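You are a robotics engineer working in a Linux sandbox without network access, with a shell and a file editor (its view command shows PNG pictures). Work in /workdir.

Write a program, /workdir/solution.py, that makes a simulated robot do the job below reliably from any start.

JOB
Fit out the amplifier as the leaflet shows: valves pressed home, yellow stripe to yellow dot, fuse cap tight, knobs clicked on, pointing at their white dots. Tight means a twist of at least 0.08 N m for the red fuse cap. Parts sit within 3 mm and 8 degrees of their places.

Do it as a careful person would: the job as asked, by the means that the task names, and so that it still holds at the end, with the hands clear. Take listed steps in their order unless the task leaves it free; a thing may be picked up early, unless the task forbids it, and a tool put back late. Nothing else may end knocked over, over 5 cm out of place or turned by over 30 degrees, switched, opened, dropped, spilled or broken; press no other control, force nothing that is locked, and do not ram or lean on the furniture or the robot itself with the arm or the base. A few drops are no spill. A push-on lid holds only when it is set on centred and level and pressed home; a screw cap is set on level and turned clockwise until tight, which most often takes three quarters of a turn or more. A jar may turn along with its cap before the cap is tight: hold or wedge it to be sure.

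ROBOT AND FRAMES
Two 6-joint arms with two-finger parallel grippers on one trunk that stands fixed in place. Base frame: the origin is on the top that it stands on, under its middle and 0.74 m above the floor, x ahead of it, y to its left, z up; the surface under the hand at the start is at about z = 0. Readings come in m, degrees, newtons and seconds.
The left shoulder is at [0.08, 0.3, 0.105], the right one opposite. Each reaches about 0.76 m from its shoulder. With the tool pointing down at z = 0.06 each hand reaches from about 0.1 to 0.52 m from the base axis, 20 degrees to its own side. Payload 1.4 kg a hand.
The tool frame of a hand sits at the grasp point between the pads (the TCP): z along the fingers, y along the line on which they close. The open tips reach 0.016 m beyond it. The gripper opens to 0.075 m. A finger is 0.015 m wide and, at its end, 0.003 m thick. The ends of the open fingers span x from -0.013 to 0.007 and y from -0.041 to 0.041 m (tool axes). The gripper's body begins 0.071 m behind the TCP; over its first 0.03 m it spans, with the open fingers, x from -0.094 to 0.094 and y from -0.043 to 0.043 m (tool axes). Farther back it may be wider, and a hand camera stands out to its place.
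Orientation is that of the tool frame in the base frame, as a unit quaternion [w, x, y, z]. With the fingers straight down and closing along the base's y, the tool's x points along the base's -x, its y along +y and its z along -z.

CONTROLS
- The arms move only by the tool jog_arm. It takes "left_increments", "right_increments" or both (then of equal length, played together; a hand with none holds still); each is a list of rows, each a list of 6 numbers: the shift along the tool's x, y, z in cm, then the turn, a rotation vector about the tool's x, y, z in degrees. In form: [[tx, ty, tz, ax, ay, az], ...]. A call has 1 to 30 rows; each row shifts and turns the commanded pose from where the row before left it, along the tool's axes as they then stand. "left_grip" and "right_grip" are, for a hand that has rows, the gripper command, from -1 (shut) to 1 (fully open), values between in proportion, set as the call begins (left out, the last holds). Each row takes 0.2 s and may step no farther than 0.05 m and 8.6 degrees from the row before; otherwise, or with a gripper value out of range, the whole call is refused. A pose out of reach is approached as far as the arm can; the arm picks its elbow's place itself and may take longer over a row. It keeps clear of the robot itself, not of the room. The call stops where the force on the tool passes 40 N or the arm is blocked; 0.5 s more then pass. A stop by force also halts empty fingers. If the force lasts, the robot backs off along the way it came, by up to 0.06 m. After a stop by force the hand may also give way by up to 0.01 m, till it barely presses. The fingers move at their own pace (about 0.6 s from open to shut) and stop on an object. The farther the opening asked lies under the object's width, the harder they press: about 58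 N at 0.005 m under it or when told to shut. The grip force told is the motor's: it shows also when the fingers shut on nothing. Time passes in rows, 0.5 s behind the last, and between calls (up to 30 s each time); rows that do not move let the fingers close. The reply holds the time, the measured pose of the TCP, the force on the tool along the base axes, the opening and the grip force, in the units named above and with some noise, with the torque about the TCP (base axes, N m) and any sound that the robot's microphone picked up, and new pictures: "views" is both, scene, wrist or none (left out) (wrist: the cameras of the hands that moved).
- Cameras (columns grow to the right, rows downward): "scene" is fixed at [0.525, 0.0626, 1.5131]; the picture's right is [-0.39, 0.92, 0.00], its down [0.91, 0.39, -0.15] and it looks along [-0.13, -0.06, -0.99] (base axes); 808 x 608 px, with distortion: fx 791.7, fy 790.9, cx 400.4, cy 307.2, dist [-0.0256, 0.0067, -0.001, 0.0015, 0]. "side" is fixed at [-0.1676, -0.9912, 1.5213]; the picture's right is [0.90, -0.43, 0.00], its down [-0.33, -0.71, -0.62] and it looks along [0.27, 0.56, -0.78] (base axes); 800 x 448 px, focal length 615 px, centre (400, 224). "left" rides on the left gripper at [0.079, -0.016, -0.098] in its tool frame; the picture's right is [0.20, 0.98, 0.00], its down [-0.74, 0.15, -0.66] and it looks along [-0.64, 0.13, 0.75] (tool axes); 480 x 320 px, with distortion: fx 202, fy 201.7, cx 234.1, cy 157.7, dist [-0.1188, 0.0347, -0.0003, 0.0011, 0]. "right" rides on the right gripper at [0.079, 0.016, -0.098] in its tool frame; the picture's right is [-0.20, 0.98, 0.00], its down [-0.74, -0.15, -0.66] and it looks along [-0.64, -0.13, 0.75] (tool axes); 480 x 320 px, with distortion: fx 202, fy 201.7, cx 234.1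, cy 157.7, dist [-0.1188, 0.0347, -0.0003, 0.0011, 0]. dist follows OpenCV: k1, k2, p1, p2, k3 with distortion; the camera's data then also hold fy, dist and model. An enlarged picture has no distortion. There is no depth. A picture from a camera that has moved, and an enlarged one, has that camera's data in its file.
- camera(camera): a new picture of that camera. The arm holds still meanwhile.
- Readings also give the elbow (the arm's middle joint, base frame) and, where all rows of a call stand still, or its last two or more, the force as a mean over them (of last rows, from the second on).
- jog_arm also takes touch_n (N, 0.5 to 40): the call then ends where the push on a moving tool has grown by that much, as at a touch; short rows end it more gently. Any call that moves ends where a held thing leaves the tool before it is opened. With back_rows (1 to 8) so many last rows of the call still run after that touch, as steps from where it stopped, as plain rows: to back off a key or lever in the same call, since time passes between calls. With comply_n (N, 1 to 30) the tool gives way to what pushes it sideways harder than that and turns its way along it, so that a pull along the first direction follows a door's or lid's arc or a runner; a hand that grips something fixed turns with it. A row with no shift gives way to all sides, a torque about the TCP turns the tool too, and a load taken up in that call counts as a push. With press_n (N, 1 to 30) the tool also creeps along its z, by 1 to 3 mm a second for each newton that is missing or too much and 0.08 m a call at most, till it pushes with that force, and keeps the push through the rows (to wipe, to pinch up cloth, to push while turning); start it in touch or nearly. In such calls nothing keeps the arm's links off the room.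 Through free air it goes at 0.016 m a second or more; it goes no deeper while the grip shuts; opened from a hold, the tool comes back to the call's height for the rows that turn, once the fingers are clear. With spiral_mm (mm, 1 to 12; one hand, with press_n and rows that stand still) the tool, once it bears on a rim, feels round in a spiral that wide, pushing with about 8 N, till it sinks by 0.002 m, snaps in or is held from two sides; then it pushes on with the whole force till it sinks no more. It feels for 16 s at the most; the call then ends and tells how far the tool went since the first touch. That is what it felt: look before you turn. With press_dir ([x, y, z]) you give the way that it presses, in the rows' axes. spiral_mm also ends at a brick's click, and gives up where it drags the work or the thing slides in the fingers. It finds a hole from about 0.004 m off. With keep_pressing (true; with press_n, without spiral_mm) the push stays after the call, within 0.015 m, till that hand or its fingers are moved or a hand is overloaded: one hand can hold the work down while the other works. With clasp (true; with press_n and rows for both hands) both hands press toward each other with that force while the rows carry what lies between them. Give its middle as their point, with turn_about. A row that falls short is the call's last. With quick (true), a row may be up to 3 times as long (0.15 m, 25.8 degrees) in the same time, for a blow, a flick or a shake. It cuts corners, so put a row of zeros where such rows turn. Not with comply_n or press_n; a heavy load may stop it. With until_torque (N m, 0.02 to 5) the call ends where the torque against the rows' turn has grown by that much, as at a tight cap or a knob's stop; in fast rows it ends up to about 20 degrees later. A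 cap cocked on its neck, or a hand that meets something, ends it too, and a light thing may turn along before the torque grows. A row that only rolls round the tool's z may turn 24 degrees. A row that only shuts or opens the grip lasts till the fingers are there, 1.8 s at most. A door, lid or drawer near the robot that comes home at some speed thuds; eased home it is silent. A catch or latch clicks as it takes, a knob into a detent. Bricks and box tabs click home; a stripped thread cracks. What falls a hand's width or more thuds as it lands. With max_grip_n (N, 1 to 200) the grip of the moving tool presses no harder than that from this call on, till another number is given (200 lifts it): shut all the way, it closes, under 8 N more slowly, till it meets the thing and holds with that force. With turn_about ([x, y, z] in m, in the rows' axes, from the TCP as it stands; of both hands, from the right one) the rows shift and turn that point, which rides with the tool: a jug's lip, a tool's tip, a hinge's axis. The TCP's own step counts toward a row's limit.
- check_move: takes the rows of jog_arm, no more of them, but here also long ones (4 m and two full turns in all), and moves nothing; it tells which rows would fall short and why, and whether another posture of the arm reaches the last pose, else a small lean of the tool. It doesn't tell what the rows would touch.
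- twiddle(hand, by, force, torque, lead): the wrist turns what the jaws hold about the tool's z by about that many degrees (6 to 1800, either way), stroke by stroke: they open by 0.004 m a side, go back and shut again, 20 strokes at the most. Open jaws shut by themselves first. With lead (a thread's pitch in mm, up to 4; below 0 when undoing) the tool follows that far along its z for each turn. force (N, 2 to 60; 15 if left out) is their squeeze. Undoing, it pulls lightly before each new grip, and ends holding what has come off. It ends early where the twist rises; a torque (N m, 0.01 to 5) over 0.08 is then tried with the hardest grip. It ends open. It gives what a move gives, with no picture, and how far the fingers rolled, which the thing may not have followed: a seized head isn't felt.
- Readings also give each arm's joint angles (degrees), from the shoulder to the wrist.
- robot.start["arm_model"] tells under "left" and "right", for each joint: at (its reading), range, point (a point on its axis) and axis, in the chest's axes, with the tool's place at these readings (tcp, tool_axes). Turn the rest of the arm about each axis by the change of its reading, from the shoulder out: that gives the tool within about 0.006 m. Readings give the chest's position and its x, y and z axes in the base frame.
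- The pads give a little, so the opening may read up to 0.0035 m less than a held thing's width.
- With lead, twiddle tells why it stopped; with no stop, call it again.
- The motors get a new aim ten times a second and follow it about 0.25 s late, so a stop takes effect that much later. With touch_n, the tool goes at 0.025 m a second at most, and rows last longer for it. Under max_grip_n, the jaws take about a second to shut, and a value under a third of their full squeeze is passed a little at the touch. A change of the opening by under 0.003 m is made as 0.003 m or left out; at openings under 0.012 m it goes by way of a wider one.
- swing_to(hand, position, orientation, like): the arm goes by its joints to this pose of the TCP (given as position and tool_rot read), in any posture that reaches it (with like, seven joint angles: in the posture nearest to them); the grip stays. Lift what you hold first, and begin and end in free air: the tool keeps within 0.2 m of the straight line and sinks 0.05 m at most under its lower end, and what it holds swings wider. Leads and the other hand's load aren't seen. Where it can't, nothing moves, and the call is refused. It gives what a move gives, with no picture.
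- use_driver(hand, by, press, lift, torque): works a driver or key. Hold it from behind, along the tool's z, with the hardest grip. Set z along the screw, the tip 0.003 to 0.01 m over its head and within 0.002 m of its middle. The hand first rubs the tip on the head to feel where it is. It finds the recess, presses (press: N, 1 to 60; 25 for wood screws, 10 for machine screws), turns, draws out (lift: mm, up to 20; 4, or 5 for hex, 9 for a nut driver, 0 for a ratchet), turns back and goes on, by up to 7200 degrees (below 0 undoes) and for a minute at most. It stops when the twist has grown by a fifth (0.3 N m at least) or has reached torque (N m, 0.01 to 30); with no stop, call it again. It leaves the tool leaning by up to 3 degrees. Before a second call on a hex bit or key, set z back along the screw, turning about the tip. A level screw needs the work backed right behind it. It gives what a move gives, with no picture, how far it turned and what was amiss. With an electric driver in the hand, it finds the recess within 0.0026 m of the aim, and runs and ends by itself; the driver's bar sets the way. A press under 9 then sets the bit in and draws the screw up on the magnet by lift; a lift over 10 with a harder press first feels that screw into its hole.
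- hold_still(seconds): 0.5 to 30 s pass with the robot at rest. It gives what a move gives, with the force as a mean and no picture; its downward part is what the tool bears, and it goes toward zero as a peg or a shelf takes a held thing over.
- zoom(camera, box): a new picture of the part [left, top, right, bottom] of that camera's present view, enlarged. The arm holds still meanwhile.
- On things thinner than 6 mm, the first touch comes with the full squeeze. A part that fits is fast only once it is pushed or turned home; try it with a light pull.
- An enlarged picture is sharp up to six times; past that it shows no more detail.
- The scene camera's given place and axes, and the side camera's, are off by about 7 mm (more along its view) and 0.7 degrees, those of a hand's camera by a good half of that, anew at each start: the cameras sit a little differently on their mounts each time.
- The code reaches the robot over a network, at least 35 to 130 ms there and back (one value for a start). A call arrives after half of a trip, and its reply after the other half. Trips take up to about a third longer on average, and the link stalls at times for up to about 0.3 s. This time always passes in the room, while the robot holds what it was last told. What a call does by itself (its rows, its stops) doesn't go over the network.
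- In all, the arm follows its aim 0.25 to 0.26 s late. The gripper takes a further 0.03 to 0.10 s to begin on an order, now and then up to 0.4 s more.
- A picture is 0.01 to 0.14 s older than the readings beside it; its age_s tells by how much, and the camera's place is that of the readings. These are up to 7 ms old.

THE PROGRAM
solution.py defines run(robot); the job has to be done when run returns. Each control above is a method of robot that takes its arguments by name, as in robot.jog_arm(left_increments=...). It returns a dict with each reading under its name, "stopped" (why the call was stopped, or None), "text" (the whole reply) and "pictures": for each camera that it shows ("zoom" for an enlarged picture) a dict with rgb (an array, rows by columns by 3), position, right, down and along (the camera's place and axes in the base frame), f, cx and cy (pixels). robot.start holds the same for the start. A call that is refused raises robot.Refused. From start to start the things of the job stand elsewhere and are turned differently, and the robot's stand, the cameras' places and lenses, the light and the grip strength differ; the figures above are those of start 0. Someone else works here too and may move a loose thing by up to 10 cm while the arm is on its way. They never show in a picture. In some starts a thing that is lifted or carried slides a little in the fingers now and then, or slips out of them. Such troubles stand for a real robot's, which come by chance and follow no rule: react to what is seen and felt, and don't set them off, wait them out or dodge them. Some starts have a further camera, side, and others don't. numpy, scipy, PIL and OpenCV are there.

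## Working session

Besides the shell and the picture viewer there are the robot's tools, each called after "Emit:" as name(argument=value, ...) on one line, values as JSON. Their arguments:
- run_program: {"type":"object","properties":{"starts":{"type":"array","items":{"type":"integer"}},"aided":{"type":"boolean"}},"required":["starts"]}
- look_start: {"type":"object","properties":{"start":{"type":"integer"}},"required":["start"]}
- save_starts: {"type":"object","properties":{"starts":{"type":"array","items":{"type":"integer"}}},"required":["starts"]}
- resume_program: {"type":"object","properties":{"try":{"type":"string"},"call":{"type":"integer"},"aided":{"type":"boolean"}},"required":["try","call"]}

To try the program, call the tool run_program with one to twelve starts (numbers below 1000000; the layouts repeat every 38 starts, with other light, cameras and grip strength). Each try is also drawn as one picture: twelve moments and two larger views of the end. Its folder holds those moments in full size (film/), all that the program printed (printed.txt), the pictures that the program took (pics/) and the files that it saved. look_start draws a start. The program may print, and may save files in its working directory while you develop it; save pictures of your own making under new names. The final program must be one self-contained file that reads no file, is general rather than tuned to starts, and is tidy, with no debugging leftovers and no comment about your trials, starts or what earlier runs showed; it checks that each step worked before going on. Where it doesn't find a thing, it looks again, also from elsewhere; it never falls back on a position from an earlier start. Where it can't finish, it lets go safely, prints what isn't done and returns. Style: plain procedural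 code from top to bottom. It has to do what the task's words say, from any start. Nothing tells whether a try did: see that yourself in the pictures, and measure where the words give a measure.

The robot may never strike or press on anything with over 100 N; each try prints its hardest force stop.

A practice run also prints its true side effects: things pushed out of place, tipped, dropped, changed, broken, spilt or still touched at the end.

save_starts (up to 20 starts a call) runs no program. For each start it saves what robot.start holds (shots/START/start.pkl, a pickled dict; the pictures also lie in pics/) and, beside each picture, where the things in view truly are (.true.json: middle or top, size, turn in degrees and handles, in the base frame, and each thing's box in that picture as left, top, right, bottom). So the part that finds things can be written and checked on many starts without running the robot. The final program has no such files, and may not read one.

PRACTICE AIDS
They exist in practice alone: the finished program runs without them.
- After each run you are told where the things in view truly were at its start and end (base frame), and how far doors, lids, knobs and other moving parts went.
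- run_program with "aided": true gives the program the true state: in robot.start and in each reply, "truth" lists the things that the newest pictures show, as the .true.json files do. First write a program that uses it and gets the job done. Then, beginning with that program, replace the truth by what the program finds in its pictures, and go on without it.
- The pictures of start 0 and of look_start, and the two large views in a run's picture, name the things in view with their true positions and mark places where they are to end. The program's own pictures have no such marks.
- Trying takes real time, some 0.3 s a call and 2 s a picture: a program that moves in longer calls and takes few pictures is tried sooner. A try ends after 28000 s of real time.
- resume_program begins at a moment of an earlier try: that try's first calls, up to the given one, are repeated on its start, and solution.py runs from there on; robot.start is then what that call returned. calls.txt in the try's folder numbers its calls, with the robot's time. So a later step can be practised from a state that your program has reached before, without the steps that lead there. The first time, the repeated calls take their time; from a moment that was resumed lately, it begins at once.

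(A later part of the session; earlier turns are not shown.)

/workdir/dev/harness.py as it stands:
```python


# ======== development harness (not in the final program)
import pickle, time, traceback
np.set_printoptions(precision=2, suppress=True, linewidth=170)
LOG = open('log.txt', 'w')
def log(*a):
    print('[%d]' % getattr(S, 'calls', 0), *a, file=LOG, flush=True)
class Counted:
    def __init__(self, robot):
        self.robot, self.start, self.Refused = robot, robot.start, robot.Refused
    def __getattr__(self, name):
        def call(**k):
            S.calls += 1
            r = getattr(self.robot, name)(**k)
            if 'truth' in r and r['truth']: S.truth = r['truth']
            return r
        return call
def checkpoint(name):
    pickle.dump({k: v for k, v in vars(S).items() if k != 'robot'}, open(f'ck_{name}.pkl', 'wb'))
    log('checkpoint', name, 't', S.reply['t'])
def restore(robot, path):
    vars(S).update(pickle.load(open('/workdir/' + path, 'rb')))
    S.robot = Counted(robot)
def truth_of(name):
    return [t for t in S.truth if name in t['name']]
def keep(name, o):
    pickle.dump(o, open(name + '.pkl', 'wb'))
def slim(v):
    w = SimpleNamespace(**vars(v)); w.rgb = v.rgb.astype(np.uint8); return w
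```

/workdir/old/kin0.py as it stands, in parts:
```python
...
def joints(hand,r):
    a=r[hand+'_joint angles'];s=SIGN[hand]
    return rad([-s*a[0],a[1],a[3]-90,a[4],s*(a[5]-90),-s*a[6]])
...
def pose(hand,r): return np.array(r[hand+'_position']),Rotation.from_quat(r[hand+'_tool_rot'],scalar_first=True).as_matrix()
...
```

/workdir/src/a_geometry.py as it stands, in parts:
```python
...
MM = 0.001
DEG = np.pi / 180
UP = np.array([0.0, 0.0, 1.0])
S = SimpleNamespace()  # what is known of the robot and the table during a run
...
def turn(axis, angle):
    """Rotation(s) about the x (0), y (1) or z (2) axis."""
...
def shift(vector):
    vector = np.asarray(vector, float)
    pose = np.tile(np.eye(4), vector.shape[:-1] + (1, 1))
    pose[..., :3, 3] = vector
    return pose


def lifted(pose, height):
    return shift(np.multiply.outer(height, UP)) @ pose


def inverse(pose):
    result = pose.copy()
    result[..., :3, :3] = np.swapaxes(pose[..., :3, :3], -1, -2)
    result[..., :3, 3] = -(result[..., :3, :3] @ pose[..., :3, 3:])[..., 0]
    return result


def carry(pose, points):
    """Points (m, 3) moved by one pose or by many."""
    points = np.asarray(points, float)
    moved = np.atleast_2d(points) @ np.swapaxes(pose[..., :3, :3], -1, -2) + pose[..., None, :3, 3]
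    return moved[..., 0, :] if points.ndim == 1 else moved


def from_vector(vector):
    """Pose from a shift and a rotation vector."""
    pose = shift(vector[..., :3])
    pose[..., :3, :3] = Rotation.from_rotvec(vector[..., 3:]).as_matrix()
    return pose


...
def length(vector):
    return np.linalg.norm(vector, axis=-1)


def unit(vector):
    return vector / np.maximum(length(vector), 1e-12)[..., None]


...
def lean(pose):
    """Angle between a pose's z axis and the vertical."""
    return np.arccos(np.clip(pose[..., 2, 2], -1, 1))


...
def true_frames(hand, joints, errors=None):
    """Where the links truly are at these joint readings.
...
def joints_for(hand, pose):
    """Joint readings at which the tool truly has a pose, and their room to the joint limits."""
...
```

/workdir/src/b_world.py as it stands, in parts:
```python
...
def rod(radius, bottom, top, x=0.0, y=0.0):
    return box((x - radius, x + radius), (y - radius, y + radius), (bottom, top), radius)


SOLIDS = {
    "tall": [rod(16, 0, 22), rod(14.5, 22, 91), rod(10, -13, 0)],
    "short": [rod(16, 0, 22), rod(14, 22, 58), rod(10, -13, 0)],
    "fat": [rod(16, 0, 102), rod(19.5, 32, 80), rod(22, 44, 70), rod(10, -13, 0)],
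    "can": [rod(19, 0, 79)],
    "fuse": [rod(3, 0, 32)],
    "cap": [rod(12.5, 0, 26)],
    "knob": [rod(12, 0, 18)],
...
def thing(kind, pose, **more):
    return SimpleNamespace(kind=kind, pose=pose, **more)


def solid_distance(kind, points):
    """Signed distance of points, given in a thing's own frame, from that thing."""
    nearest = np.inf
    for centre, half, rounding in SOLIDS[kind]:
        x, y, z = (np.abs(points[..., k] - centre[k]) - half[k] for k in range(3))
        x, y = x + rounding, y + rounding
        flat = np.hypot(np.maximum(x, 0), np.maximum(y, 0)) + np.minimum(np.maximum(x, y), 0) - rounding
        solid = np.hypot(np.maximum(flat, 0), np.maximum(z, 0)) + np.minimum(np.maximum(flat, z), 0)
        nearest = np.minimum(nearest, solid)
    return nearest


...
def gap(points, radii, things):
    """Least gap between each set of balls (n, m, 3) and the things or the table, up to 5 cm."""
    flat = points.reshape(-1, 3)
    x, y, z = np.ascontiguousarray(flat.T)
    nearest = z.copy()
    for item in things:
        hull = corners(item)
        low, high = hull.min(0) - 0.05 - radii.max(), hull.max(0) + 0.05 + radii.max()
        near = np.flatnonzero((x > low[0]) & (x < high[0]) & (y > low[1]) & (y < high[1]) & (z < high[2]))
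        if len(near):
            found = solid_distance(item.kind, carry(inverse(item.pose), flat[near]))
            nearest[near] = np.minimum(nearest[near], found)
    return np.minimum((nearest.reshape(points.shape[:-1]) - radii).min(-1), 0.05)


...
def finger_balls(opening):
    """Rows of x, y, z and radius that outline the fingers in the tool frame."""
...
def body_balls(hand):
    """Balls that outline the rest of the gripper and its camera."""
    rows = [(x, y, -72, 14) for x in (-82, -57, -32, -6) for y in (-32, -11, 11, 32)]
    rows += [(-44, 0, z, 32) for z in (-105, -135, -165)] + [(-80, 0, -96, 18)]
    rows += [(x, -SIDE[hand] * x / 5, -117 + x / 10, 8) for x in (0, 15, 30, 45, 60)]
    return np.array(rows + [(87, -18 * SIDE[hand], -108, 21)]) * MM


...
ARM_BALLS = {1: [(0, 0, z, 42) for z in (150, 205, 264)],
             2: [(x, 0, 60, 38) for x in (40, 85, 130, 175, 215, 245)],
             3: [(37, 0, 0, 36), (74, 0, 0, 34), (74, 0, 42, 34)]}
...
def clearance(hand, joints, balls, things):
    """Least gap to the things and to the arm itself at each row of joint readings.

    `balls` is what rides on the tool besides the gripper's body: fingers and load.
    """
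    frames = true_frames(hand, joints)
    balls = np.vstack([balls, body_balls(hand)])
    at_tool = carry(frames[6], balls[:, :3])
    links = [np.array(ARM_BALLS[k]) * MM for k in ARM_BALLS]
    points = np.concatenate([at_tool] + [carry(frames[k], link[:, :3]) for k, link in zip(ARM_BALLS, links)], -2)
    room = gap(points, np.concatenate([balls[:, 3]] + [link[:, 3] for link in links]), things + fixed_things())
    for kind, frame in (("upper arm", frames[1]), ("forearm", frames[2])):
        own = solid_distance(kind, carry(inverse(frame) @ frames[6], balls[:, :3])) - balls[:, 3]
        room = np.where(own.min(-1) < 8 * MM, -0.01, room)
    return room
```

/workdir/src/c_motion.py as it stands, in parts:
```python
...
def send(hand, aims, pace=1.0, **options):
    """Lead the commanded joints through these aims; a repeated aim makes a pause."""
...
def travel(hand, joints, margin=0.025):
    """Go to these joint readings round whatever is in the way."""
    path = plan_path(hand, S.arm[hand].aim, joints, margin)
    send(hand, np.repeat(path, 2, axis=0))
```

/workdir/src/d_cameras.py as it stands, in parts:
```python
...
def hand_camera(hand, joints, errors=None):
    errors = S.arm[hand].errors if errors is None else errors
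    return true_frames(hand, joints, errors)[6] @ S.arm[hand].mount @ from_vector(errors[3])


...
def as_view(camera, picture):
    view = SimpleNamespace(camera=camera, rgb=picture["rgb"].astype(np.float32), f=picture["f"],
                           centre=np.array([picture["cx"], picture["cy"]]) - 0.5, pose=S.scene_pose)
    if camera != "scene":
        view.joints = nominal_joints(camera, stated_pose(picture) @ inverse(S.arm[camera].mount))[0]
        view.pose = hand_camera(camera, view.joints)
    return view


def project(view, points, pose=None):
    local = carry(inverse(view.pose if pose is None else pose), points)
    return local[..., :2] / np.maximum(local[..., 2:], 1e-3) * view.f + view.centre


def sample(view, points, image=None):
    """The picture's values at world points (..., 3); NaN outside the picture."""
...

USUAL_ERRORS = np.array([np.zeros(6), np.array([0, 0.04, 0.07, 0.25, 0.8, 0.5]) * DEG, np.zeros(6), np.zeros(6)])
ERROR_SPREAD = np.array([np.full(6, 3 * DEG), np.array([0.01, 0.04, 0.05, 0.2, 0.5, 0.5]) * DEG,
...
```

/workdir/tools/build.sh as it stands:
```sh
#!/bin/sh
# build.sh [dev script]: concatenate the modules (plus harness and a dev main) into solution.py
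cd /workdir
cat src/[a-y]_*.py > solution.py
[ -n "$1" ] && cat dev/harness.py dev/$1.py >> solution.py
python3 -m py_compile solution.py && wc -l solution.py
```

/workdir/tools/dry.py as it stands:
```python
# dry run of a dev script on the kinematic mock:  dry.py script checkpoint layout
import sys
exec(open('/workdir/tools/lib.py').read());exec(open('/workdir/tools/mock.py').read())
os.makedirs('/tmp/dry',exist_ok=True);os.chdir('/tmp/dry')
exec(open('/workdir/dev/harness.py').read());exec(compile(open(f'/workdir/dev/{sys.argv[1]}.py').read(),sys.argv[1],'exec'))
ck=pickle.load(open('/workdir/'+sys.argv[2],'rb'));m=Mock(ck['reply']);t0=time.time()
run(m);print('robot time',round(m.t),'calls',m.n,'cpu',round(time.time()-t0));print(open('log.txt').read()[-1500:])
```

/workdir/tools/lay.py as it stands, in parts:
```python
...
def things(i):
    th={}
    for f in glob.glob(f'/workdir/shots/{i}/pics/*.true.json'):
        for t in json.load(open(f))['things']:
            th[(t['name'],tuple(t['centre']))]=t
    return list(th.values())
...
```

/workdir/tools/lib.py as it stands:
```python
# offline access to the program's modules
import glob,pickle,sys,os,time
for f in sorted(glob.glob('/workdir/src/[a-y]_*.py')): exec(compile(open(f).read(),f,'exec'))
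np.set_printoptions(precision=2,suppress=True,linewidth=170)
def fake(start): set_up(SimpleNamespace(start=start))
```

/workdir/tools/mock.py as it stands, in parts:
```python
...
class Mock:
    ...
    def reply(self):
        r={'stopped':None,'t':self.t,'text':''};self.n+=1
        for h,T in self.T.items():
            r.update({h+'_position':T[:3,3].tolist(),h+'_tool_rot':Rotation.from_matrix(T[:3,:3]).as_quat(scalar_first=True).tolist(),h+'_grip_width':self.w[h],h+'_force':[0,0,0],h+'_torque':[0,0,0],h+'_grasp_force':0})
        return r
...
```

View /workdir/view/a.png

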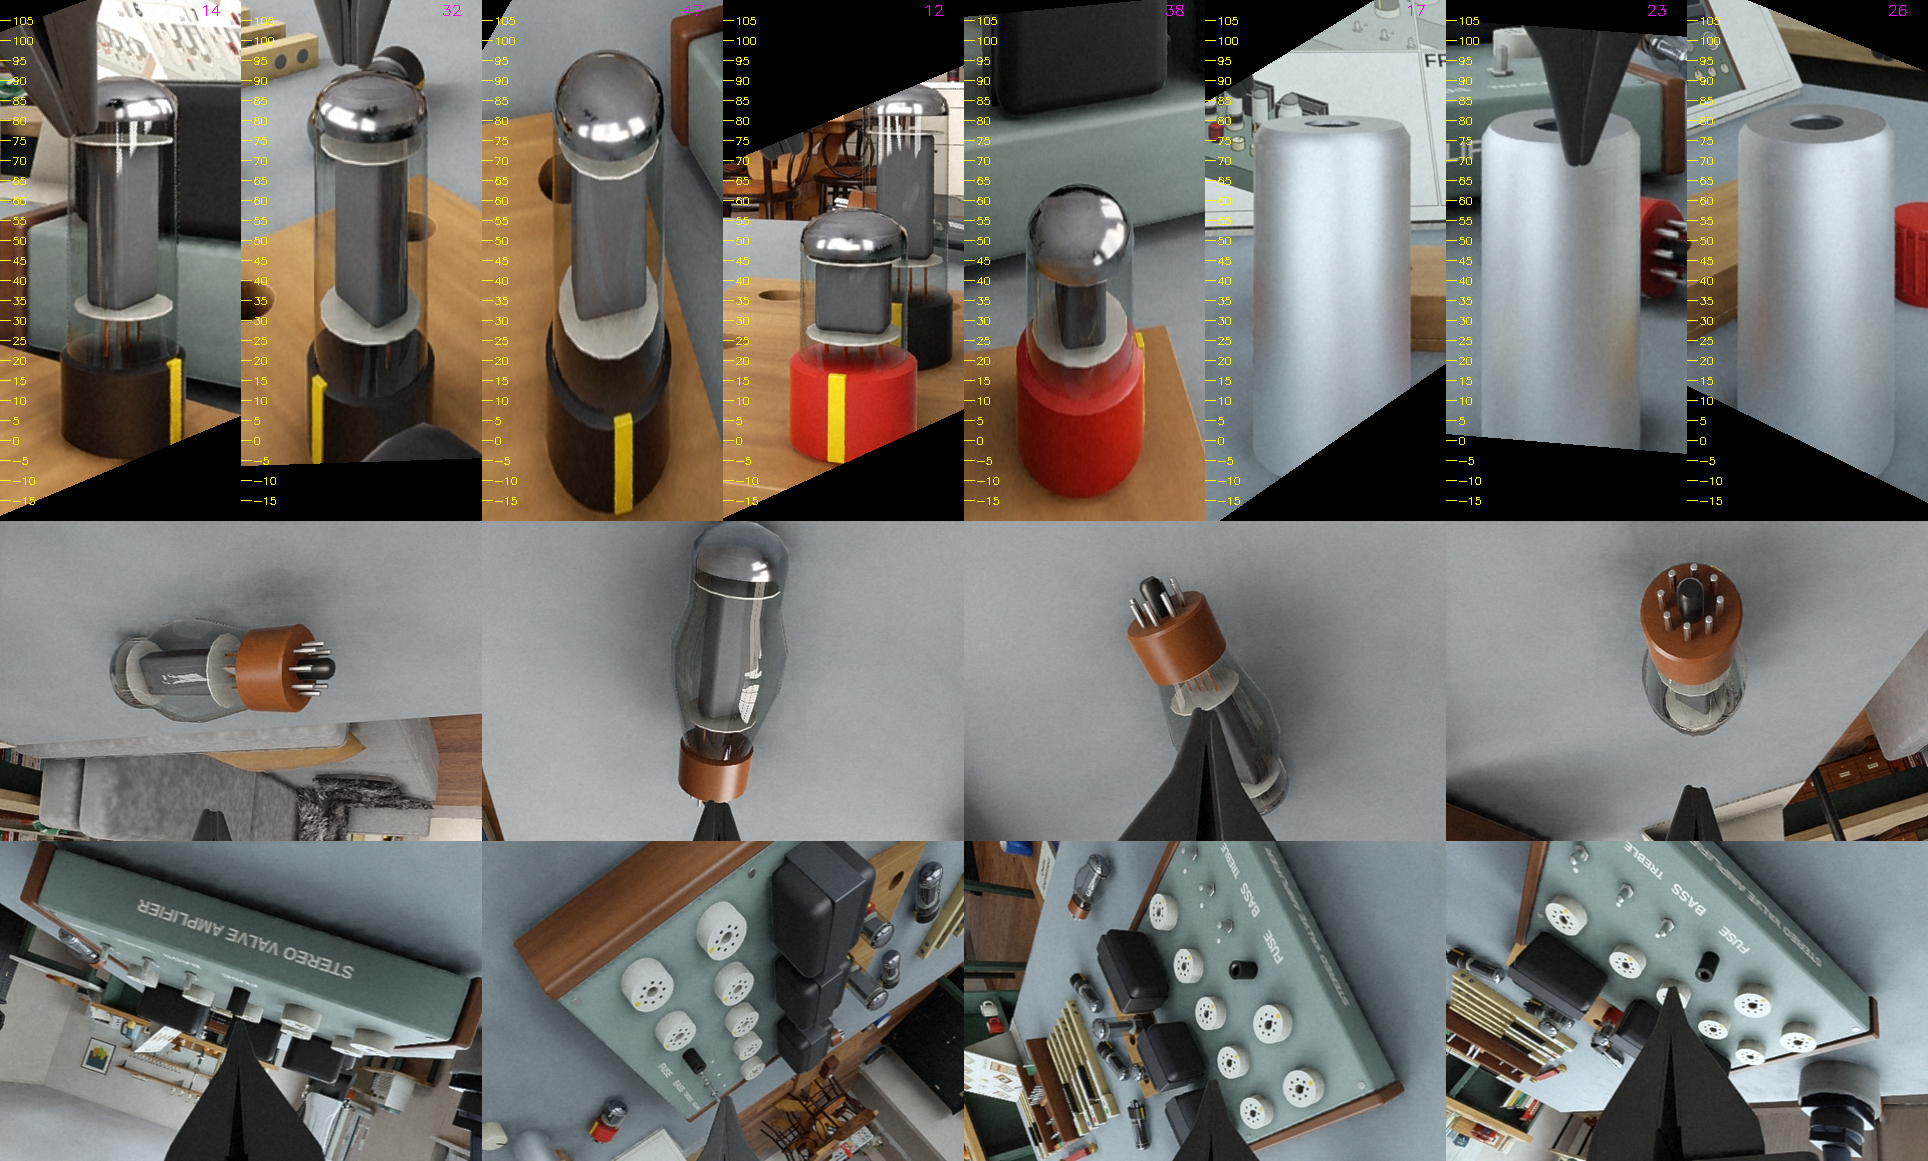

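```bash
cd /workdir && cat > src/e_outline.py <<'EOF'


# ---------------------------------------------------------------- fitting outlines to pictures

# What shows of each round part, in mm.  Sides: height and radius at both ends, and a
# weight; rims: height, radius and a weight.
VALVE_SIDES, VALVE_RIMS = [(1.5, 15.9, 19.5, 15.9, 2.0), (-10, 4, -2, 4, 0.3)], [(0.3, 15.7, 1.5)]
SIDES = {
    "tall": VALVE_SIDES + [(25, 14.7, 80, 14.7, 0.5)],
    "short": VALVE_SIDES + [(25, 13.7, 48, 13.7, 0.5)],
    "fat": VALVE_SIDES + [(26, 15.5, 53, 21.6, 0.5), (63, 21.6, 80, 16.3, 0.5), (83, 16, 92, 16, 0.5)],
    "can": [(2, 19, 74, 19, 0.7)],
    "knob": [(1, 12, 16.5, 12, 1.0)],
    "cap": [(4, 13, 22, 13, 1.0)],
    "fuse": [(1, 3.15, 6, 3.15, 1.0), (8, 2.9, 24, 2.9, 0.5), (26, 3.15, 31, 3.15, 2.0)],
}
RIMS = {
    "tall": VALVE_RIMS + [(33, 12, 0.5), (75, 12, 0.4)],
    "short": VALVE_RIMS + [(21.5, 14.5, 0.4), (26, 11.3, 0.4), (45, 11.3, 0.4)],
    "fat": VALVE_RIMS + [(21.5, 14.5, 0.6), (35, 13, 0.4), (84, 13, 0.4)],
    "can": [(0, 19, 0.7), (79, 17, 1.0), (79, 6.5, 3.0)],
    "knob": [(0, 12, 1.0), (17.6, 11.6, 1.0)],
    "cap": [(0, 12.5, 1.0), (25.6, 12.1, 1.0)],
    "fuse": [(0.3, 2.9, 1.0), (25, 3.15, 1.0), (31.7, 2.9, 1.0)],
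}
HEIGHT = {"tall": 91 * MM, "short": 58 * MM, "fat": 102 * MM, "can": 79 * MM, "knob": 18 * MM, "cap": 26 * MM,
          "fuse": 32 * MM}
VALVES = ("tall", "short", "fat")
OPAQUE = {kind: [rod(15.5, 0.5, 21), rod(6, 26, HEIGHT[kind] / MM - 8), rod(12.5, HEIGHT[kind] / MM - 11, HEIGHT[kind] / MM - 3)]
          for kind in VALVES}
OPAQUE.update(can=[rod(18.5, 0.5, 75), rod(16.5, 70, 78.5)], knob=[rod(11.4, 0.5, 17.3)], cap=[rod(11.9, 0.5, 25.3)],
              fuse=[rod(2.6, 0.5, 31.4)])


def middle(item):
    return carry(item.pose, HEIGHT[item.kind] / 2 * UP)


def outline(kind, eye):
    """Points on the edges that an eye (in the part's frame) sees, their tangents and weights."""
    eye = eye / MM
    away, bearing = np.hypot(*eye[:2]), np.arctan2(eye[1], eye[0])
    rows = []
    for z0, r0, z1, r1, weight in SIDES[kind]:
        slope = (r1 - r0) / (z1 - z0)
        grazing = (r0 - slope * (z0 - eye[2])) / max(away, 1e-6)
        if abs(grazing) < 0.9:
            z = np.linspace(z0, z1, int((z1 - z0) / 2.5) + 2)
            for angle in bearing + np.array([-1, 1]) * np.arccos(grazing):
                out = np.array([np.cos(angle), np.sin(angle), 0])
                points = np.outer(r0 + slope * (z - z0), out) + np.outer(z, UP)
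                rows.append(np.c_[points, np.tile(unit(slope * out + UP), (len(z), 1)), np.full(len(z), weight)])
    for z, radius, weight in RIMS[kind]:
        angle = np.linspace(0, 2 * np.pi, int(2.5 * radius) + 6, endpoint=False)
        cos, sin, one = np.cos(angle), np.sin(angle), np.ones(len(angle))
        rows.append(np.c_[radius * cos, radius * sin, z * one, -sin, cos, 0 * one, weight * one])
    rows = np.vstack(rows)
    return rows[:, :3] * MM, rows[:, 3:6], rows[:, 6]


def robot_balls(view):
    """Balls in the world that cover the robot as it stands when a picture is taken."""
    found = []
    for hand, arm in S.arm.items():
        frames = true_frames(hand, view.joints if hand == view.camera else arm.joints)
        groups = [(6, finger_balls(arm.opening)), (6, body_balls(hand)[:-1 if hand == view.camera else None])]
        groups += [(k, np.array(balls) * MM) for k, balls in ARM_BALLS.items() if hand != view.camera]
        found += [np.c_[carry(frames[k], balls[:, :3]), balls[:, 3] * 1.15 + MM] for k, balls in groups]
    return np.vstack(found)


def hidden(view, points, item=None, others=()):
    """Which points a view cannot see for the robot, the item's own body or other things."""
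    eye = view.pose[:3, 3]
    rays, far = unit(points - eye), length(points - eye)
    centres = view.robot[:, :3] - eye
    along = rays @ centres.T
    blocked = ((along > 0) & (along < far[:, None]) & ((centres ** 2).sum(1) - along ** 2 < view.robot[:, 3] ** 2)).any(1)
    steps = points[:, None] - rays[:, None] * np.geomspace(1.5 * MM, 0.12, 26)[:, None]
    if item:
        blocked |= solid_distance(OPAQUE[item.kind], carry(inverse(item.pose), steps)).min(1) < 0
    if others:
        blocked |= gap(steps, np.zeros(1), others) < -MM
    return blocked


def edge_profiles(view, item, reach, others):
    """How strong an edge the picture has across each visible point of an item's outline.

    Returns the points, the directions across, weights, and strengths from 0 to 1 at 49
    offsets within the reach.
    """
    eye = view.pose[:3, 3]
    points, tangents, weights = outline(item.kind, carry(inverse(item.pose), eye))
    points, tangents = carry(item.pose, points), tangents @ item.pose[:3, :3].T
    across = np.cross(tangents, unit(points - eye))
    weights, across = weights * length(across), unit(across)
    shown = ~hidden(view, points, item, others) & (np.abs(project(view, points) + 0.5 - view.size / 2) < view.size / 2 - 3).all(1)
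    points, tangents, across, weights = points[shown], tangents[shown], across[shown], weights[shown]
    if not shown.any():
        return points, across, weights, np.zeros((0, 49))
    step, pixel = reach / 24, length(points - eye).mean() / view.f
    fine = int(np.ceil(step / pixel))
    blur = max(1.0 * pixel, 0.7 * step, 0.2 * MM)
    offsets = np.arange(-28 * fine, 28 * fine + 1) * step / fine
    grid = (points[:, None, None] + tangents[:, None, None] * np.linspace(-0.9, 0.9, 5)[:, None, None] * MM
            + across[:, None, None] * offsets[:, None])
    colours = np.log(sample(view, grid).mean(1) + 25)
    slope = length(ndimage.gaussian_filter1d(colours, blur * fine / step, axis=1, order=1)) * blur * fine / step
    strength = np.nan_to_num(slope[:, 4 * fine:-4 * fine:fine])
    return points, across, weights, strength / (strength + 0.05)


def fit_outline(item, views, frame, doubt, others=()):
    """Move an item till its outline lies on the pictures' edges.

    `doubt` tells how far it may shift along and turn about the axes of `frame`.
    Returns the new pose and how well edges back the outline there, from 0 to 1.
    """
    doubt, state = np.array(doubt, float), np.zeros(6)
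    trial = thing(item.kind, item.pose)
    spread = max(doubt[:3].max(), doubt[3:].max() * HEIGHT[item.kind] / 2)
    for stage, reach in enumerate((max(3 * spread, 4 * MM), 3 * MM, 2 * MM, 2 * MM)):
        points, across, weights, strength = map(np.concatenate, zip(*(edge_profiles(view, trial, reach, others) for view in views)))
        if weights.sum() < 6:
            return item.pose, 0.0
        centre = carry(frame, doubt[:3] * state[:3])
        effect = np.c_[across @ frame[:3, :3], np.cross(points - centre, across) @ frame[:3, :3]] * doubt / (reach / 24)
        if stage < 2:
            state = state + best_step(effect, weights, strength, state)
        else:
            state = state + fine_step(effect, weights, strength, state, reach / 24)
        trial.pose = frame @ from_vector(doubt * state) @ inverse(frame) @ item.pose
    return trial.pose, np.average(strength[:, 19:30].max(1), weights=weights)


def best_step(effect, weights, strength, state):
    """Random search, ever narrower, for the change of state that gathers most edge strength."""
    best = np.zeros(6)
    rows = np.arange(len(effect))
    shape = np.linalg.cholesky(np.linalg.inv(np.eye(6) + (effect.T * weights) @ effect / weights.sum() / 14 ** 2))
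    for width in (1.0, 0.6, 0.35, 0.2, 0.1):
        smooth = ndimage.gaussian_filter1d(strength, 2.5 * width, axis=1)
        smooth[:, [0, -1]] = strength.mean(1, keepdims=True)
        steps = best + np.vstack([np.zeros(6), S.random.normal(0, width, (1500, 6)) @ shape.T])
        gathered = smooth[rows, np.clip(np.rint(steps @ effect.T).astype(int) + 24, 0, 48)] @ weights
        best = steps[(gathered - 0.25 * ((state + steps) ** 2).sum(1)).argmax()]
    return best


def fine_step(effect, weights, strength, state, step):
    """Robust least-squares change of state toward the nearest strong edges."""
    rows = np.arange(len(effect))
    place = np.clip((strength * np.exp(-0.5 * ((np.arange(49) - 24) / 16) ** 2)).argmax(1), 1, 47)
    for _ in range(3):
        a, b, c = (strength[rows, place + k] for k in (-1, 0, 1))
        place = np.clip(place + (c > b) * 1 - (a > b), 1, 47)
    offsets = place - 24 + np.clip((a - c) / np.minimum(2 * (a - 2 * b + c), -1e-6), -1, 1)
    change = np.zeros(6)
    for scale in (0.8 * MM, 0.5 * MM, 0.3 * MM, 0.3 * MM):
        trust = weights * b ** 2 / (1 + ((offsets - effect @ change) * step / scale) ** 2) * (step / (0.5 * MM)) ** 2
        change = np.linalg.solve((effect.T * trust) @ effect + np.eye(6), (effect.T * trust) @ offsets - state)
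    return change
EOF
python3 - <<'EOF'
s=open('/workdir/src/b_world.py').read()
s=s.replace('def solid_distance(kind, points):\n    """Signed distance of points, given in a thing\'s own frame, from that thing."""','def solid_distance(solids, points):\n    """Signed distance of points from a set of solids."""').replace('for centre, half, rounding in SOLIDS[kind]:\n        x, y, z','for centre, half, rounding in solids:\n        x, y, z')
s=s.replace('solid_distance(item.kind,','solid_distance(SOLIDS[item.kind],').replace('solid_distance(kind, carry','solid_distance(SOLIDS[kind], carry')
open('/workdir/src/b_world.py','w').write(s)
s=open('/workdir/src/d_cameras.py').read()
s=s.replace('''centre=np.array([picture["cx"], picture["cy"]]) - 0.5, pose=S.scene_pose)''','''centre=np.array([picture["cx"], picture["cy"]]) - 0.5, pose=S.scene_pose,
                           size=np.array(picture["rgb"].shape[1::-1]))''').replace('''        view.pose = hand_camera(camera, view.joints)
    return view''','''        view.pose = hand_camera(camera, view.joints)
    view.robot = robot_balls(view)
    return view''')
open('/workdir/src/d_cameras.py','w').write(s)
EOF
cat >> tools/lib.py <<'EOF'
def drawn(view,items,others=(),size=None,crop=None):
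    im=view.rgb.astype(np.uint8);K=2;im=cv2.resize(im,None,fx=K,fy=K,interpolation=cv2.INTER_CUBIC)
    for it in items:
        P=edge_profiles(view,it,2*MM,others)[0]
        for u in (project(view,P) if len(P) else []): cv2.circle(im,tuple(np.rint((u+.5)*K-.5).astype(int)),1,(0,255,0),-1)
    if crop is not None:
        u=project(view,middle(items[0]));w=int(crop*view.f/length(middle(items[0])-view.pose[:3,3])*K);im=cv2.getRectSubPix(im,(w,w),tuple(map(float,u*K)))
    return im if size is None else cv2.resize(im,size,interpolation=cv2.INTER_AREA)
def sheet(ims,cols,name='view/a.png'):
    ims=list(ims)+[ims[0]*0]*(-len(ims)%cols);cv2.imwrite('/workdir/'+name,np.vstack([np.hstack(ims[k:k+cols]) for k in range(0,len(ims),cols)])[...,::-1])
EOF
cat > tools/t_dims.py <<'EOF'
exec(open('/workdir/tools/lib.py').read())
vars(S).update(pickle.load(open('runs/013_start3/ck_cal.pkl','rb')))
V=pickle.load(open('data/close3.pkl','rb'))
for a in S.arm.values():a.errors[2,2]+=.012
for n,v in V:v.pose=lifted(v.pose,.012);v.rgb=v.rgb.astype(np.float32);v.size=np.array([480,320]);v.robot=robot_balls(v)
ctr={'tall':[.347,.204,.018],'short':[.278,.207,.018],'can':[.351,-.24,0],'cap':[.357,-.323,0],'knob':[.229,-.236,0],'fuse':[.421,-.327,.004],'fat':[.588,.23,.023],'lying':[.349,.367,.015]}
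ims=[]
for n,c in ctr.items():
    vs=[v for name,v in V if name==n];kind='tall' if n=='lying' else n;t=time.time()
    if n in('fat','lying'):
        best=None
        for a in np.arange(0,360,30)*DEG:
            it=thing(kind,shift(c)@turn(2,a)@turn(1,(82 if n=='fat' else 91)*DEG)@shift([0,0,-(HEIGHT[kind]-.013)/2]))
            p,s=fit_outline(it,vs,shift(c),[.002,.002,.002,2*DEG,2*DEG,8*DEG])
            if best is None or s>best[1]:best=p,s
        it.pose=best[0]
    else: it=thing(kind,shift(c))
    it.pose,s=fit_outline(it,vs,shift(middle(it)),[.002]*3+[3*DEG]*3)
    print(n,it.pose[:3,3]*1000,it.pose[:3,2],round(lean(it.pose)/DEG,1),round(s,2),'%.2fs'%(time.time()-t))
    # per-view fit with free pose, then per-feature residuals in the normal direction
    one=[]
    for v in vs:
        p,s=fit_outline(it,[v],shift(middle(it)),[.001,.001,.001,1*DEG,1*DEG,1*DEG]);one.append(thing(kind,p));ims.append(drawn(v,[one[-1]],size=(240,240),crop=HEIGHT[kind]*1.2+.015))
    print('   single-view shift',*[(middle(o)-middle(it))*1000 for o in one])
sheet(ims,8)
EOF
python3 tools/t_dims.py
```

```text
tall [349.36 201.92  18.58] [-0.03 -0.    1.  ] 1.7 0.75 0.16s
   single-view shift [ 0.97 -1.5  -0.37] [ 0.11  0.41 -0.5 ] [ 0.24 -0.15 -0.3 ] [ 1.52 -0.05 -0.68]
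short [278.86 204.95  18.73] [ 0.   -0.01  1.  ] 0.7 0.75 0.15s
   single-view shift [ 0.25 -0.1  -0.19] [-0.16 -0.16 -0.34] [-0.15 -0.55  0.69] [ 0.38  0.31 -0.11]
can [ 349.35 -241.62    0.32] [-0.   -0.01  1.  ] 0.4 0.69 0.11s
   single-view shift [-0.79  0.52  0.16] [-0.47 -1.1   0.7 ] [-0.32  0.71  0.31] [-1.18 -1.04  1.02]
cap [ 355.73 -325.04    0.56] [-0.03  0.01  1.  ] 1.7 0.8 0.06s
   single-view shift [-0.03 -0.1  -0.05] [ 0.14 -0.09 -0.22] [-0.84  0.51  0.25] [ 0.05 -0.07  0.13]
knob [ 228.42 -238.67   -0.41] [-0.03  0.02  1.  ] 1.9 0.62 0.06s
   single-view shift [0.38 0.84 0.12] [-0.05  0.25  0.16] [-0.41 -0.07  0.28] [-0.9  -1.04  0.33]
fuse [ 418.54 -330.93    4.23] [-0.    0.01  1.  ] 0.4 0.51 0.06s
   single-view shift [0.15 0.14 0.37] [ 0.1   0.3  -0.43] [-0.06 -0.32  0.03] [-0.02  0.34  0.03]
fat [586.71 268.86  29.21] [ 0.06 -0.99 -0.1 ] 96.0 0.76 2.18s
   single-view shift [ 0.15 -0.55 -0.89] [ 0.7   0.89 -0.31] [ 0.28  0.3  -0.79] [-0.1  -0.7  -0.02]
lying [384.81 382.4   17.52] [-0.89 -0.45 -0.03] 91.9 0.79 1.93s
   single-view shift [ 0.92  0.34 -0.74] [-0.02  0.73 -0.43] [-0.07 -1.49 -1.98] [ 0.8   0.16 -0.62]
```

View /workdir/view/a.png

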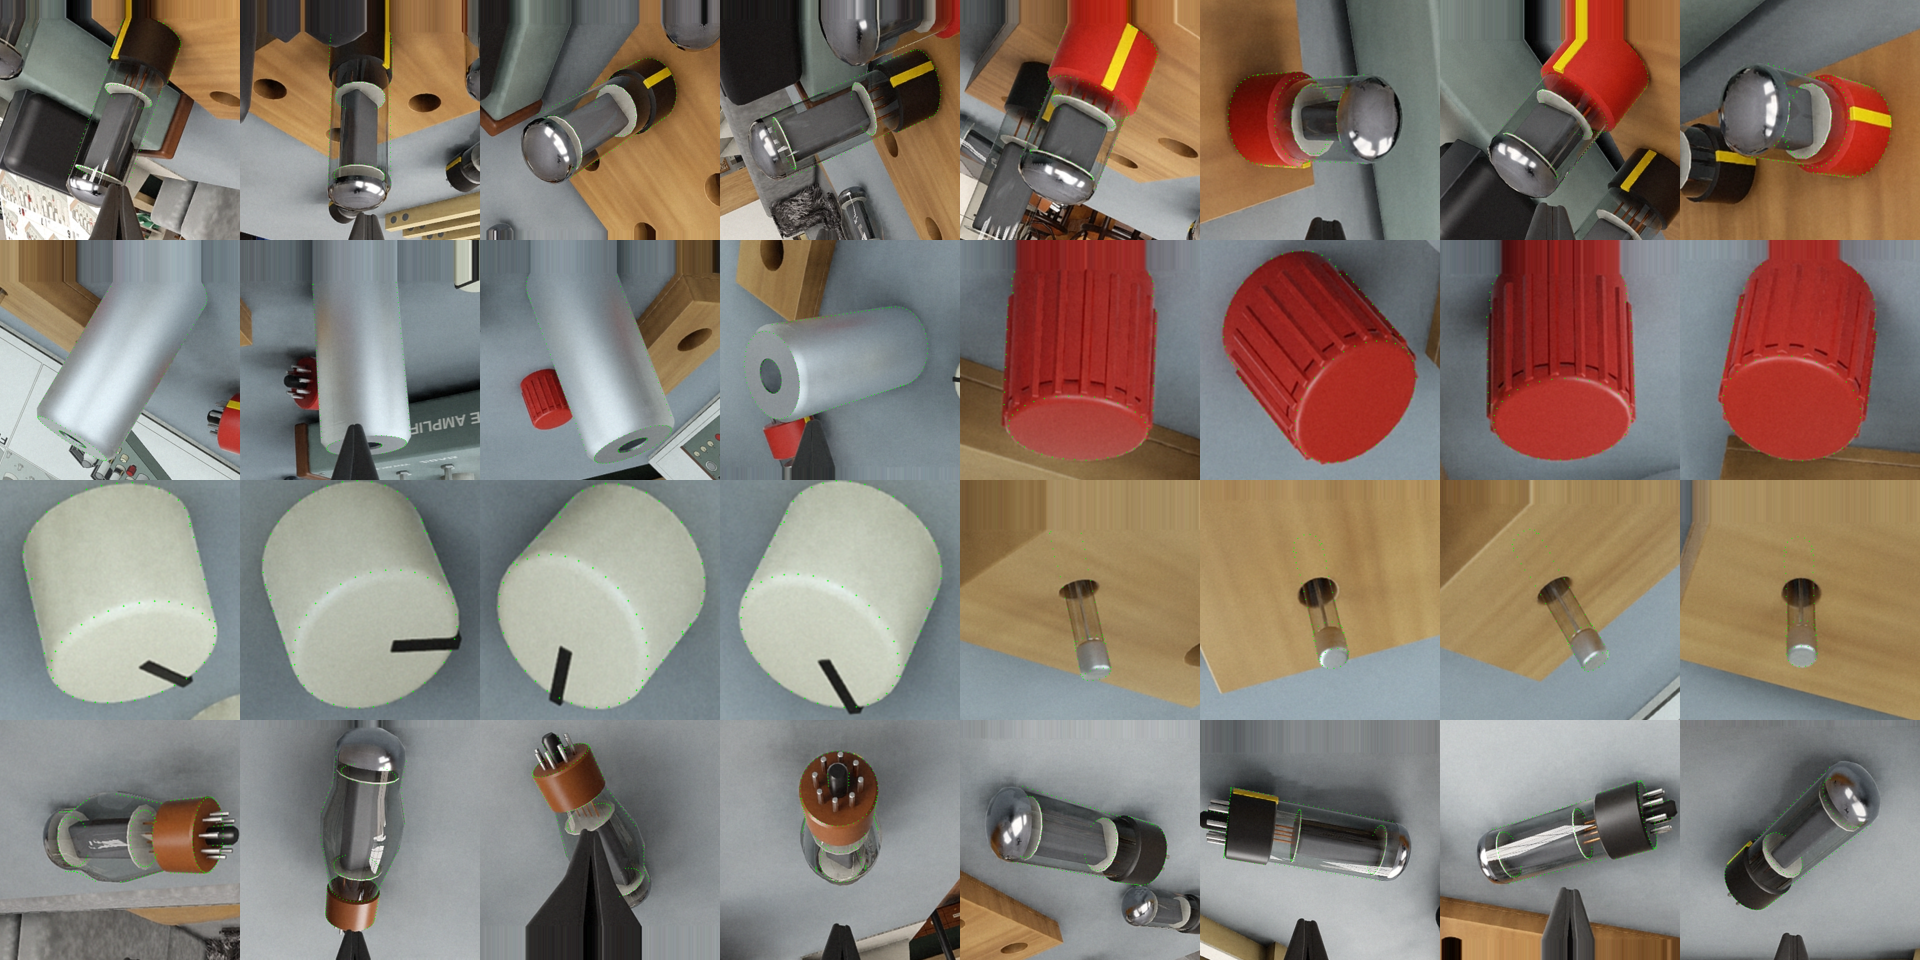

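```bash
cd /workdir && cat > tools/dims.py <<'EOF'
def peaks(strength):
    rows=np.arange(len(strength));pl=np.clip((strength*np.exp(-.5*((np.arange(49)-24)/16)**2)).argmax(1),1,47)
    for _ in range(4):
        a,b,c=(strength[rows,pl+k] for k in(-1,0,1));pl=np.clip(pl+(c>b)*1-(a>b),1,47)
    return (pl-24+np.clip((a-c)/np.minimum(2*(a-2*b+c),-1e-6),-1,1))*2/24,b
def residuals(kind,pairs,extra_sides=(),extra_rims=()):
    s0,r0=SIDES[kind],RIMS[kind]
    for f in list(s0)+list(extra_sides)+list(r0)+list(extra_rims):
        SIDES[kind],RIMS[kind]=([f],[]) if len(f)==5 else ([],[f]);A=[];B=[];W=[]
        for v,it in pairs:
            try:P,N,w,st=edge_profiles(v,it,2*MM,())
            except ValueError:continue
            if not len(P):continue
            o,b=peaks(st);L=carry(inverse(it.pose),P)/MM;n=N@it.pose[:3,:3];rad=(unit(L[:,:2])*n[:,:2]).sum(1)
            A.append(np.c_[rad*(f[2]-L[:,2]),rad*(L[:,2]-f[0])]/(f[2]-f[0]) if len(f)==5 else np.c_[n[:,2],rad]);B.append(o);W.append(b)
        if not A:continue
        A,B,W=map(np.concatenate,(A,B,W));r=least_squares(lambda x:(A@x-B)*W,[0,0],loss='cauchy',f_scale=.15)
        new=(f[0],f[1]+r.x[0],f[2],f[3]+r.x[1]) if len(f)==5 else (f[0]+r.x[0],f[1]+r.x[1])
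        print('  ',kind,f[:-1],'->',np.array(new),'n',len(B),'mad %.2f str %.2f'%(np.median(abs(A@r.x-B)),W.mean()))
    SIDES[kind],RIMS[kind]=s0,r0
def lateral_fit(it,v):
    F=shift(middle(it));F[:3,:3]=v.pose[:3,:3];d=unit(middle(it)-v.pose[:3,3]);x=unit(np.cross(v.pose[:3,1],d));F[:3,:3]=np.c_[x,np.cross(d,x),d]
    return thing(it.kind,fit_outline(it,[v],F,[.001,.001,1e-5,.2*DEG,.2*DEG,.2*DEG])[0])
EOF
python3 - <<'EOF'
s=open('/workdir/tools/t_dims.py').read()
s=s[:s.index("    # per-view fit")].replace("ims=[]","exec(open('tools/dims.py').read());PR={}")+"    PR.setdefault(kind,[]).extend((v,lateral_fit(it,v)) for v in vs)\n"+'''
for k,p in PR.items():
    H=HEIGHT[k]/MM
    residuals(k,p,*(([(H-10,13.3,H-5,12.5,1)],[(20,15.9,1),(22,14.5,1),(H-11,13.5,1),(H-2,9,1)]) if k in VALVES else ()))
'''
open('/workdir/tools/t_dims.py','w').write(s)
EOF
python3 tools/t_dims.py | grep -v '^[a-z]'
```

```text
   tall (1.5, 15.9, 19.5, 15.9) -> [ 1.5  15.56 19.5  15.68] n 144 mad 0.22 str 0.86
   tall (-10, 4, -2, 4) -> [-10.     3.73  -2.     4.01] n 27 mad 0.29 str 0.81
   tall (25, 14.7, 80, 14.7) -> [25.   14.09 80.   14.36] n 380 mad 0.34 str 0.77
   tall (81.0, 13.3, 86.0, 12.5) -> [81.   13.37 86.   12.47] n 52 mad 0.34 str 0.78
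   tall (0.3, 15.7) -> [ 0.32 15.68] n 187 mad 0.11 str 0.84
   tall (33, 12) -> [32.21 12.35] n 237 mad 0.38 str 0.81
   tall (75, 12) -> [74.98 12.33] n 194 mad 0.44 str 0.79
   tall (20, 15.9) -> [20.08 15.91] n 221 mad 0.32 str 0.80
   tall (22, 14.5) -> [21.27 14.29] n 260 mad 0.41 str 0.75
   tall (80.0, 13.5) -> [80.37 13.56] n 195 mad 0.43 str 0.76
   tall (89.0, 9) -> [89.14  9.24] n 155 mad 0.50 str 0.67
   short (1.5, 15.9, 19.5, 15.9) -> [ 1.5  15.59 19.5  15.92] n 68 mad 0.10 str 0.80
   short (-10, 4, -2, 4) -> [-10.     4.02  -2.     4.82] n 4 mad 0.13 str 0.33
   short (25, 13.7, 48, 13.7) -> [25.   13.24 48.   13.68] n 88 mad 0.25 str 0.77
   short (48.0, 13.3, 53.0, 12.5) -> [48.   13.16 53.   12.35] n 27 mad 0.47 str 0.86
   short (0.3, 15.7) -> [ 0.2  15.64] n 70 mad 0.08 str 0.81
   short (21.5, 14.5) -> [21.44 14.17] n 145 mad 0.43 str 0.72
   short (26, 11.3) -> [26.38 11.87] n 111 mad 0.17 str 0.83
   short (45, 11.3) -> [45.12 11.53] n 64 mad 0.12 str 0.84
   short (20, 15.9) -> [19.37 15.94] n 115 mad 0.15 str 0.78
   short (22, 14.5) -> [21.61 14.23] n 144 mad 0.37 str 0.71
   short (47.0, 13.5) -> [46.58 13.28] n 95 mad 0.36 str 0.78
   short (56.0, 9) -> [55.76  8.85] n 110 mad 0.36 str 0.73
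   can (2, 19, 74, 19) -> [ 2.   19.51 74.   19.42] n 229 mad 0.21 str 0.69
   can (0, 19) -> [ 0.07 19.34] n 46 mad 0.19 str 0.61
   can (79, 17) -> [79.07 17.28] n 176 mad 0.08 str 0.65
   can (79, 6.5) -> [79.04  6.69] n 72 mad 0.07 str 0.88
   cap (4, 13, 22, 13) -> [ 4.   13.02 22.   12.96] n 72 mad 0.07 str 0.88
   cap (0, 12.5) -> [ 0.02 12.39] n 52 mad 0.16 str 0.81
   cap (25.6, 12.1) -> [25.58 12.14] n 144 mad 0.10 str 0.79
   knob (1, 12, 16.5, 12) -> [ 1.   12.12 16.5  12.08] n 64 mad 0.03 str 0.83
   knob (0, 12) -> [ 0.33 12.2 ] n 83 mad 0.04 str 0.78
   knob (17.6, 11.6) -> [17.37 11.9 ] n 140 mad 0.07 str 0.68
   fuse (1, 3.15, 6, 3.15) -> [1.   3.18 6.   2.6 ] n 31 mad 0.46 str 0.16
   fuse (8, 2.9, 24, 2.9) -> [ 8.    2.59 24.    3.02] n 64 mad 0.11 str 0.67
   fuse (26, 3.15, 31, 3.15) -> [26.    3.05 31.    3.06] n 32 mad 0.07 str 0.69
   fuse (0.3, 2.9) -> [0.46 2.73] n 27 mad 0.39 str 0.18
   fuse (25, 3.15) -> [25.56  2.8 ] n 36 mad 0.24 str 0.65
   fuse (31.7, 2.9) -> [31.57  3.06] n 52 mad 0.11 str 0.64
   fat (1.5, 15.9, 19.5, 15.9) -> [ 1.5  15.67 19.5  15.55] n 72 mad 0.12 str 0.84
   fat (-10, 4, -2, 4) -> [-10.     4.2   -2.     3.81] n 30 mad 0.28 str 0.86
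   fat (26, 15.5, 53, 21.6) -> [26.   15.37 53.   21.68] n 88 mad 0.22 str 0.70
   fat (63, 21.6, 80, 16.3) -> [63.   21.66 80.   15.29] n 40 mad 0.40 str 0.72
   fat (83, 16, 92, 16) -> [83.   14.97 92.   15.85] n 35 mad 0.75 str 0.74
   fat (92.0, 13.3, 97.0, 12.5) -> [92.   13.77 97.   12.27] n 28 mad 0.39 str 0.71
   fat (0.3, 15.7) -> [ 0.3  15.62] n 151 mad 0.20 str 0.82
   fat (21.5, 14.5) -> [21.17 14.38] n 54 mad 0.35 str 0.82
   fat (35, 13) -> [35.27 13.53] n 106 mad 0.64 str 0.68
   fat (84, 13) -> [84.05 13.08] n 113 mad 0.51 str 0.77
   fat (20, 15.9) -> [20.33 15.71] n 97 mad 0.12 str 0.82
   fat (22, 14.5) -> [21.42 14.43] n 65 mad 0.35 str 0.82
   fat (91.0, 13.5) -> [91.21 13.34] n 107 mad 0.77 str 0.68
   fat (100.0, 9) -> [99.58  9.45] n 22 mad 0.40 str 0.54
```

```bash
cd /workdir && python3 - <<'EOF'
s=open('src/e_outline.py').read()
a=s.index('VALVE_SIDES, VALVE_RIMS');b=s.index('HEIGHT = {')
s=s[:a]+'''VALVE_SIDES, VALVE_RIMS = [(1.5, 15.7, 19, 15.75, 2.0), (-10, 4, -2, 4, 0.3)], [(0.3, 15.65, 1.5)]
SIDES = {
    "tall": VALVE_SIDES + [(25, 14.2, 80, 14.3, 0.5)],
    "short": VALVE_SIDES + [(25, 13.4, 48, 13.5, 0.5)],
    "fat": VALVE_SIDES + [(26, 15.4, 53, 21.7, 0.5), (63, 21.6, 80, 15.6, 0.4), (83, 15.5, 92, 15.5, 0.3)],
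    "can": [(2, 19.45, 74, 19.45, 0.7)],
    "knob": [(1, 12.1, 16.5, 12.1, 1.0)],
    "cap": [(4, 13, 22, 13, 1.0)],
    "fuse": [(1, 3.05, 6, 3.05, 1.0), (8, 2.9, 24, 2.9, 0.5), (26, 3.05, 31, 3.05, 2.0)],
}
RIMS = {
    "tall": VALVE_RIMS + [(20.1, 15.8, 0.4), (32.3, 12.3, 0.5), (75, 12.3, 0.4)],
    "short": VALVE_RIMS + [(19.4, 15.9, 0.5), (26.3, 11.8, 0.4), (45.1, 11.5, 0.4)],
    "fat": VALVE_RIMS + [(20.3, 15.7, 0.6), (35.3, 13.4, 0.4), (84, 13, 0.4)],
    "can": [(0, 19.4, 0.7), (79, 17.3, 1.0), (79, 6.7, 3.0)],
    "knob": [(0.3, 12.1, 1.0), (17.4, 11.9, 1.0)],
    "cap": [(0, 12.4, 1.0), (25.6, 12.1, 1.0)],
    "fuse": [(0.4, 2.95, 1.0), (25.5, 3.0, 1.0), (31.6, 2.95, 1.0)],
}
'''+s[b:]
s=s.replace('rod(15.5, 0.5, 21)','rod(15.3, 0.6, 19.5), rod(13.8, 1, 21.5)')
open('src/e_outline.py','w').write(s)
s=open('src/b_world.py').read()
s=s.replace('"can": [rod(19, 0, 79)]','"can": [rod(19.5, 0, 79)]').replace('rod(12.5, 0, 26)','rod(13, 0, 26)')
open('src/b_world.py','w').write(s)
s=open('src/d_cameras.py').read()
s=s.replace('''USUAL_ERRORS = np.array([np.zeros(6), np.array([0, 0.04, 0.07, 0.25, 0.8, 0.5]) * DEG, np.zeros(6), np.zeros(6)])''','''USUAL_ERRORS = np.array([np.zeros(6), [0, 0.04, 0.07, 0.3, 0.75, 0.5], [0, 0, 0, 0, -1.1, 0], np.zeros(6)]) * DEG''')
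open('src/d_cameras.py','w').write(s)
EOF
cat >> dev/harness.py <<'EOF'
def restore3(robot):
    restore(robot,'runs/013_start3/ck_cal.pkl')
    for a in S.arm.values():a.errors[2,2]+=.012
    S.scene_pose=lifted(S.scene_pose,.012)
EOF
cat > dev/track.py <<'EOF'
def run(robot):
    restore3(robot);h='left';A=S.arm[h];D=[]
    def rec(tag,q):
        D.append((tag,q.copy(),A.aim.copy(),A.joints.copy(),np.array(S.reply[h+'_force']),np.array(S.reply[h+'_torque'])))
    for P in (shift([.33,.05,.17])@turn(2,-.7)@turn(1,np.pi-.3),shift([.5,.1,.17])@turn(2,-.4)@turn(1,np.pi-.9)@turn(2,1.2)):
        q=joints_for(h,P)[0];travel(h,q);rec('arrive',q)
        send(h,[A.aim]*3);rec('wait',q)
        for k in range(8):send(h,[A.aim+q-A.joints]);rec('full',q)
        for k in range(6):
            q=q+S.random.normal(0,.4*DEG,6);send(h,[q]);rec('plain',q)
        for k in range(6):
            q=q+S.random.normal(0,.4*DEG,6);amp=np.array([.6,.6,.6,1.2,1.2,1.2])*DEG
            send(h,[q+amp*s for s in(1,-.85,.7,-.55,.4,-.25,.1,0)]);rec('dither',q)
        for k in range(1,13):
            q=joints_for(h,lifted(P,-.002*k))[0];send(h,[q]);rec('down',q)
        for k in range(12):
            q=q+.1*DEG;send(h,[q]);rec('creep',q)
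    keep('track',D)
EOF
python3 tools/dry.py track runs/013_start3/ck_cal.pkl && tools/build.sh track
```

```text
robot time 97 calls 92 cpu 0

999 solution.py
```

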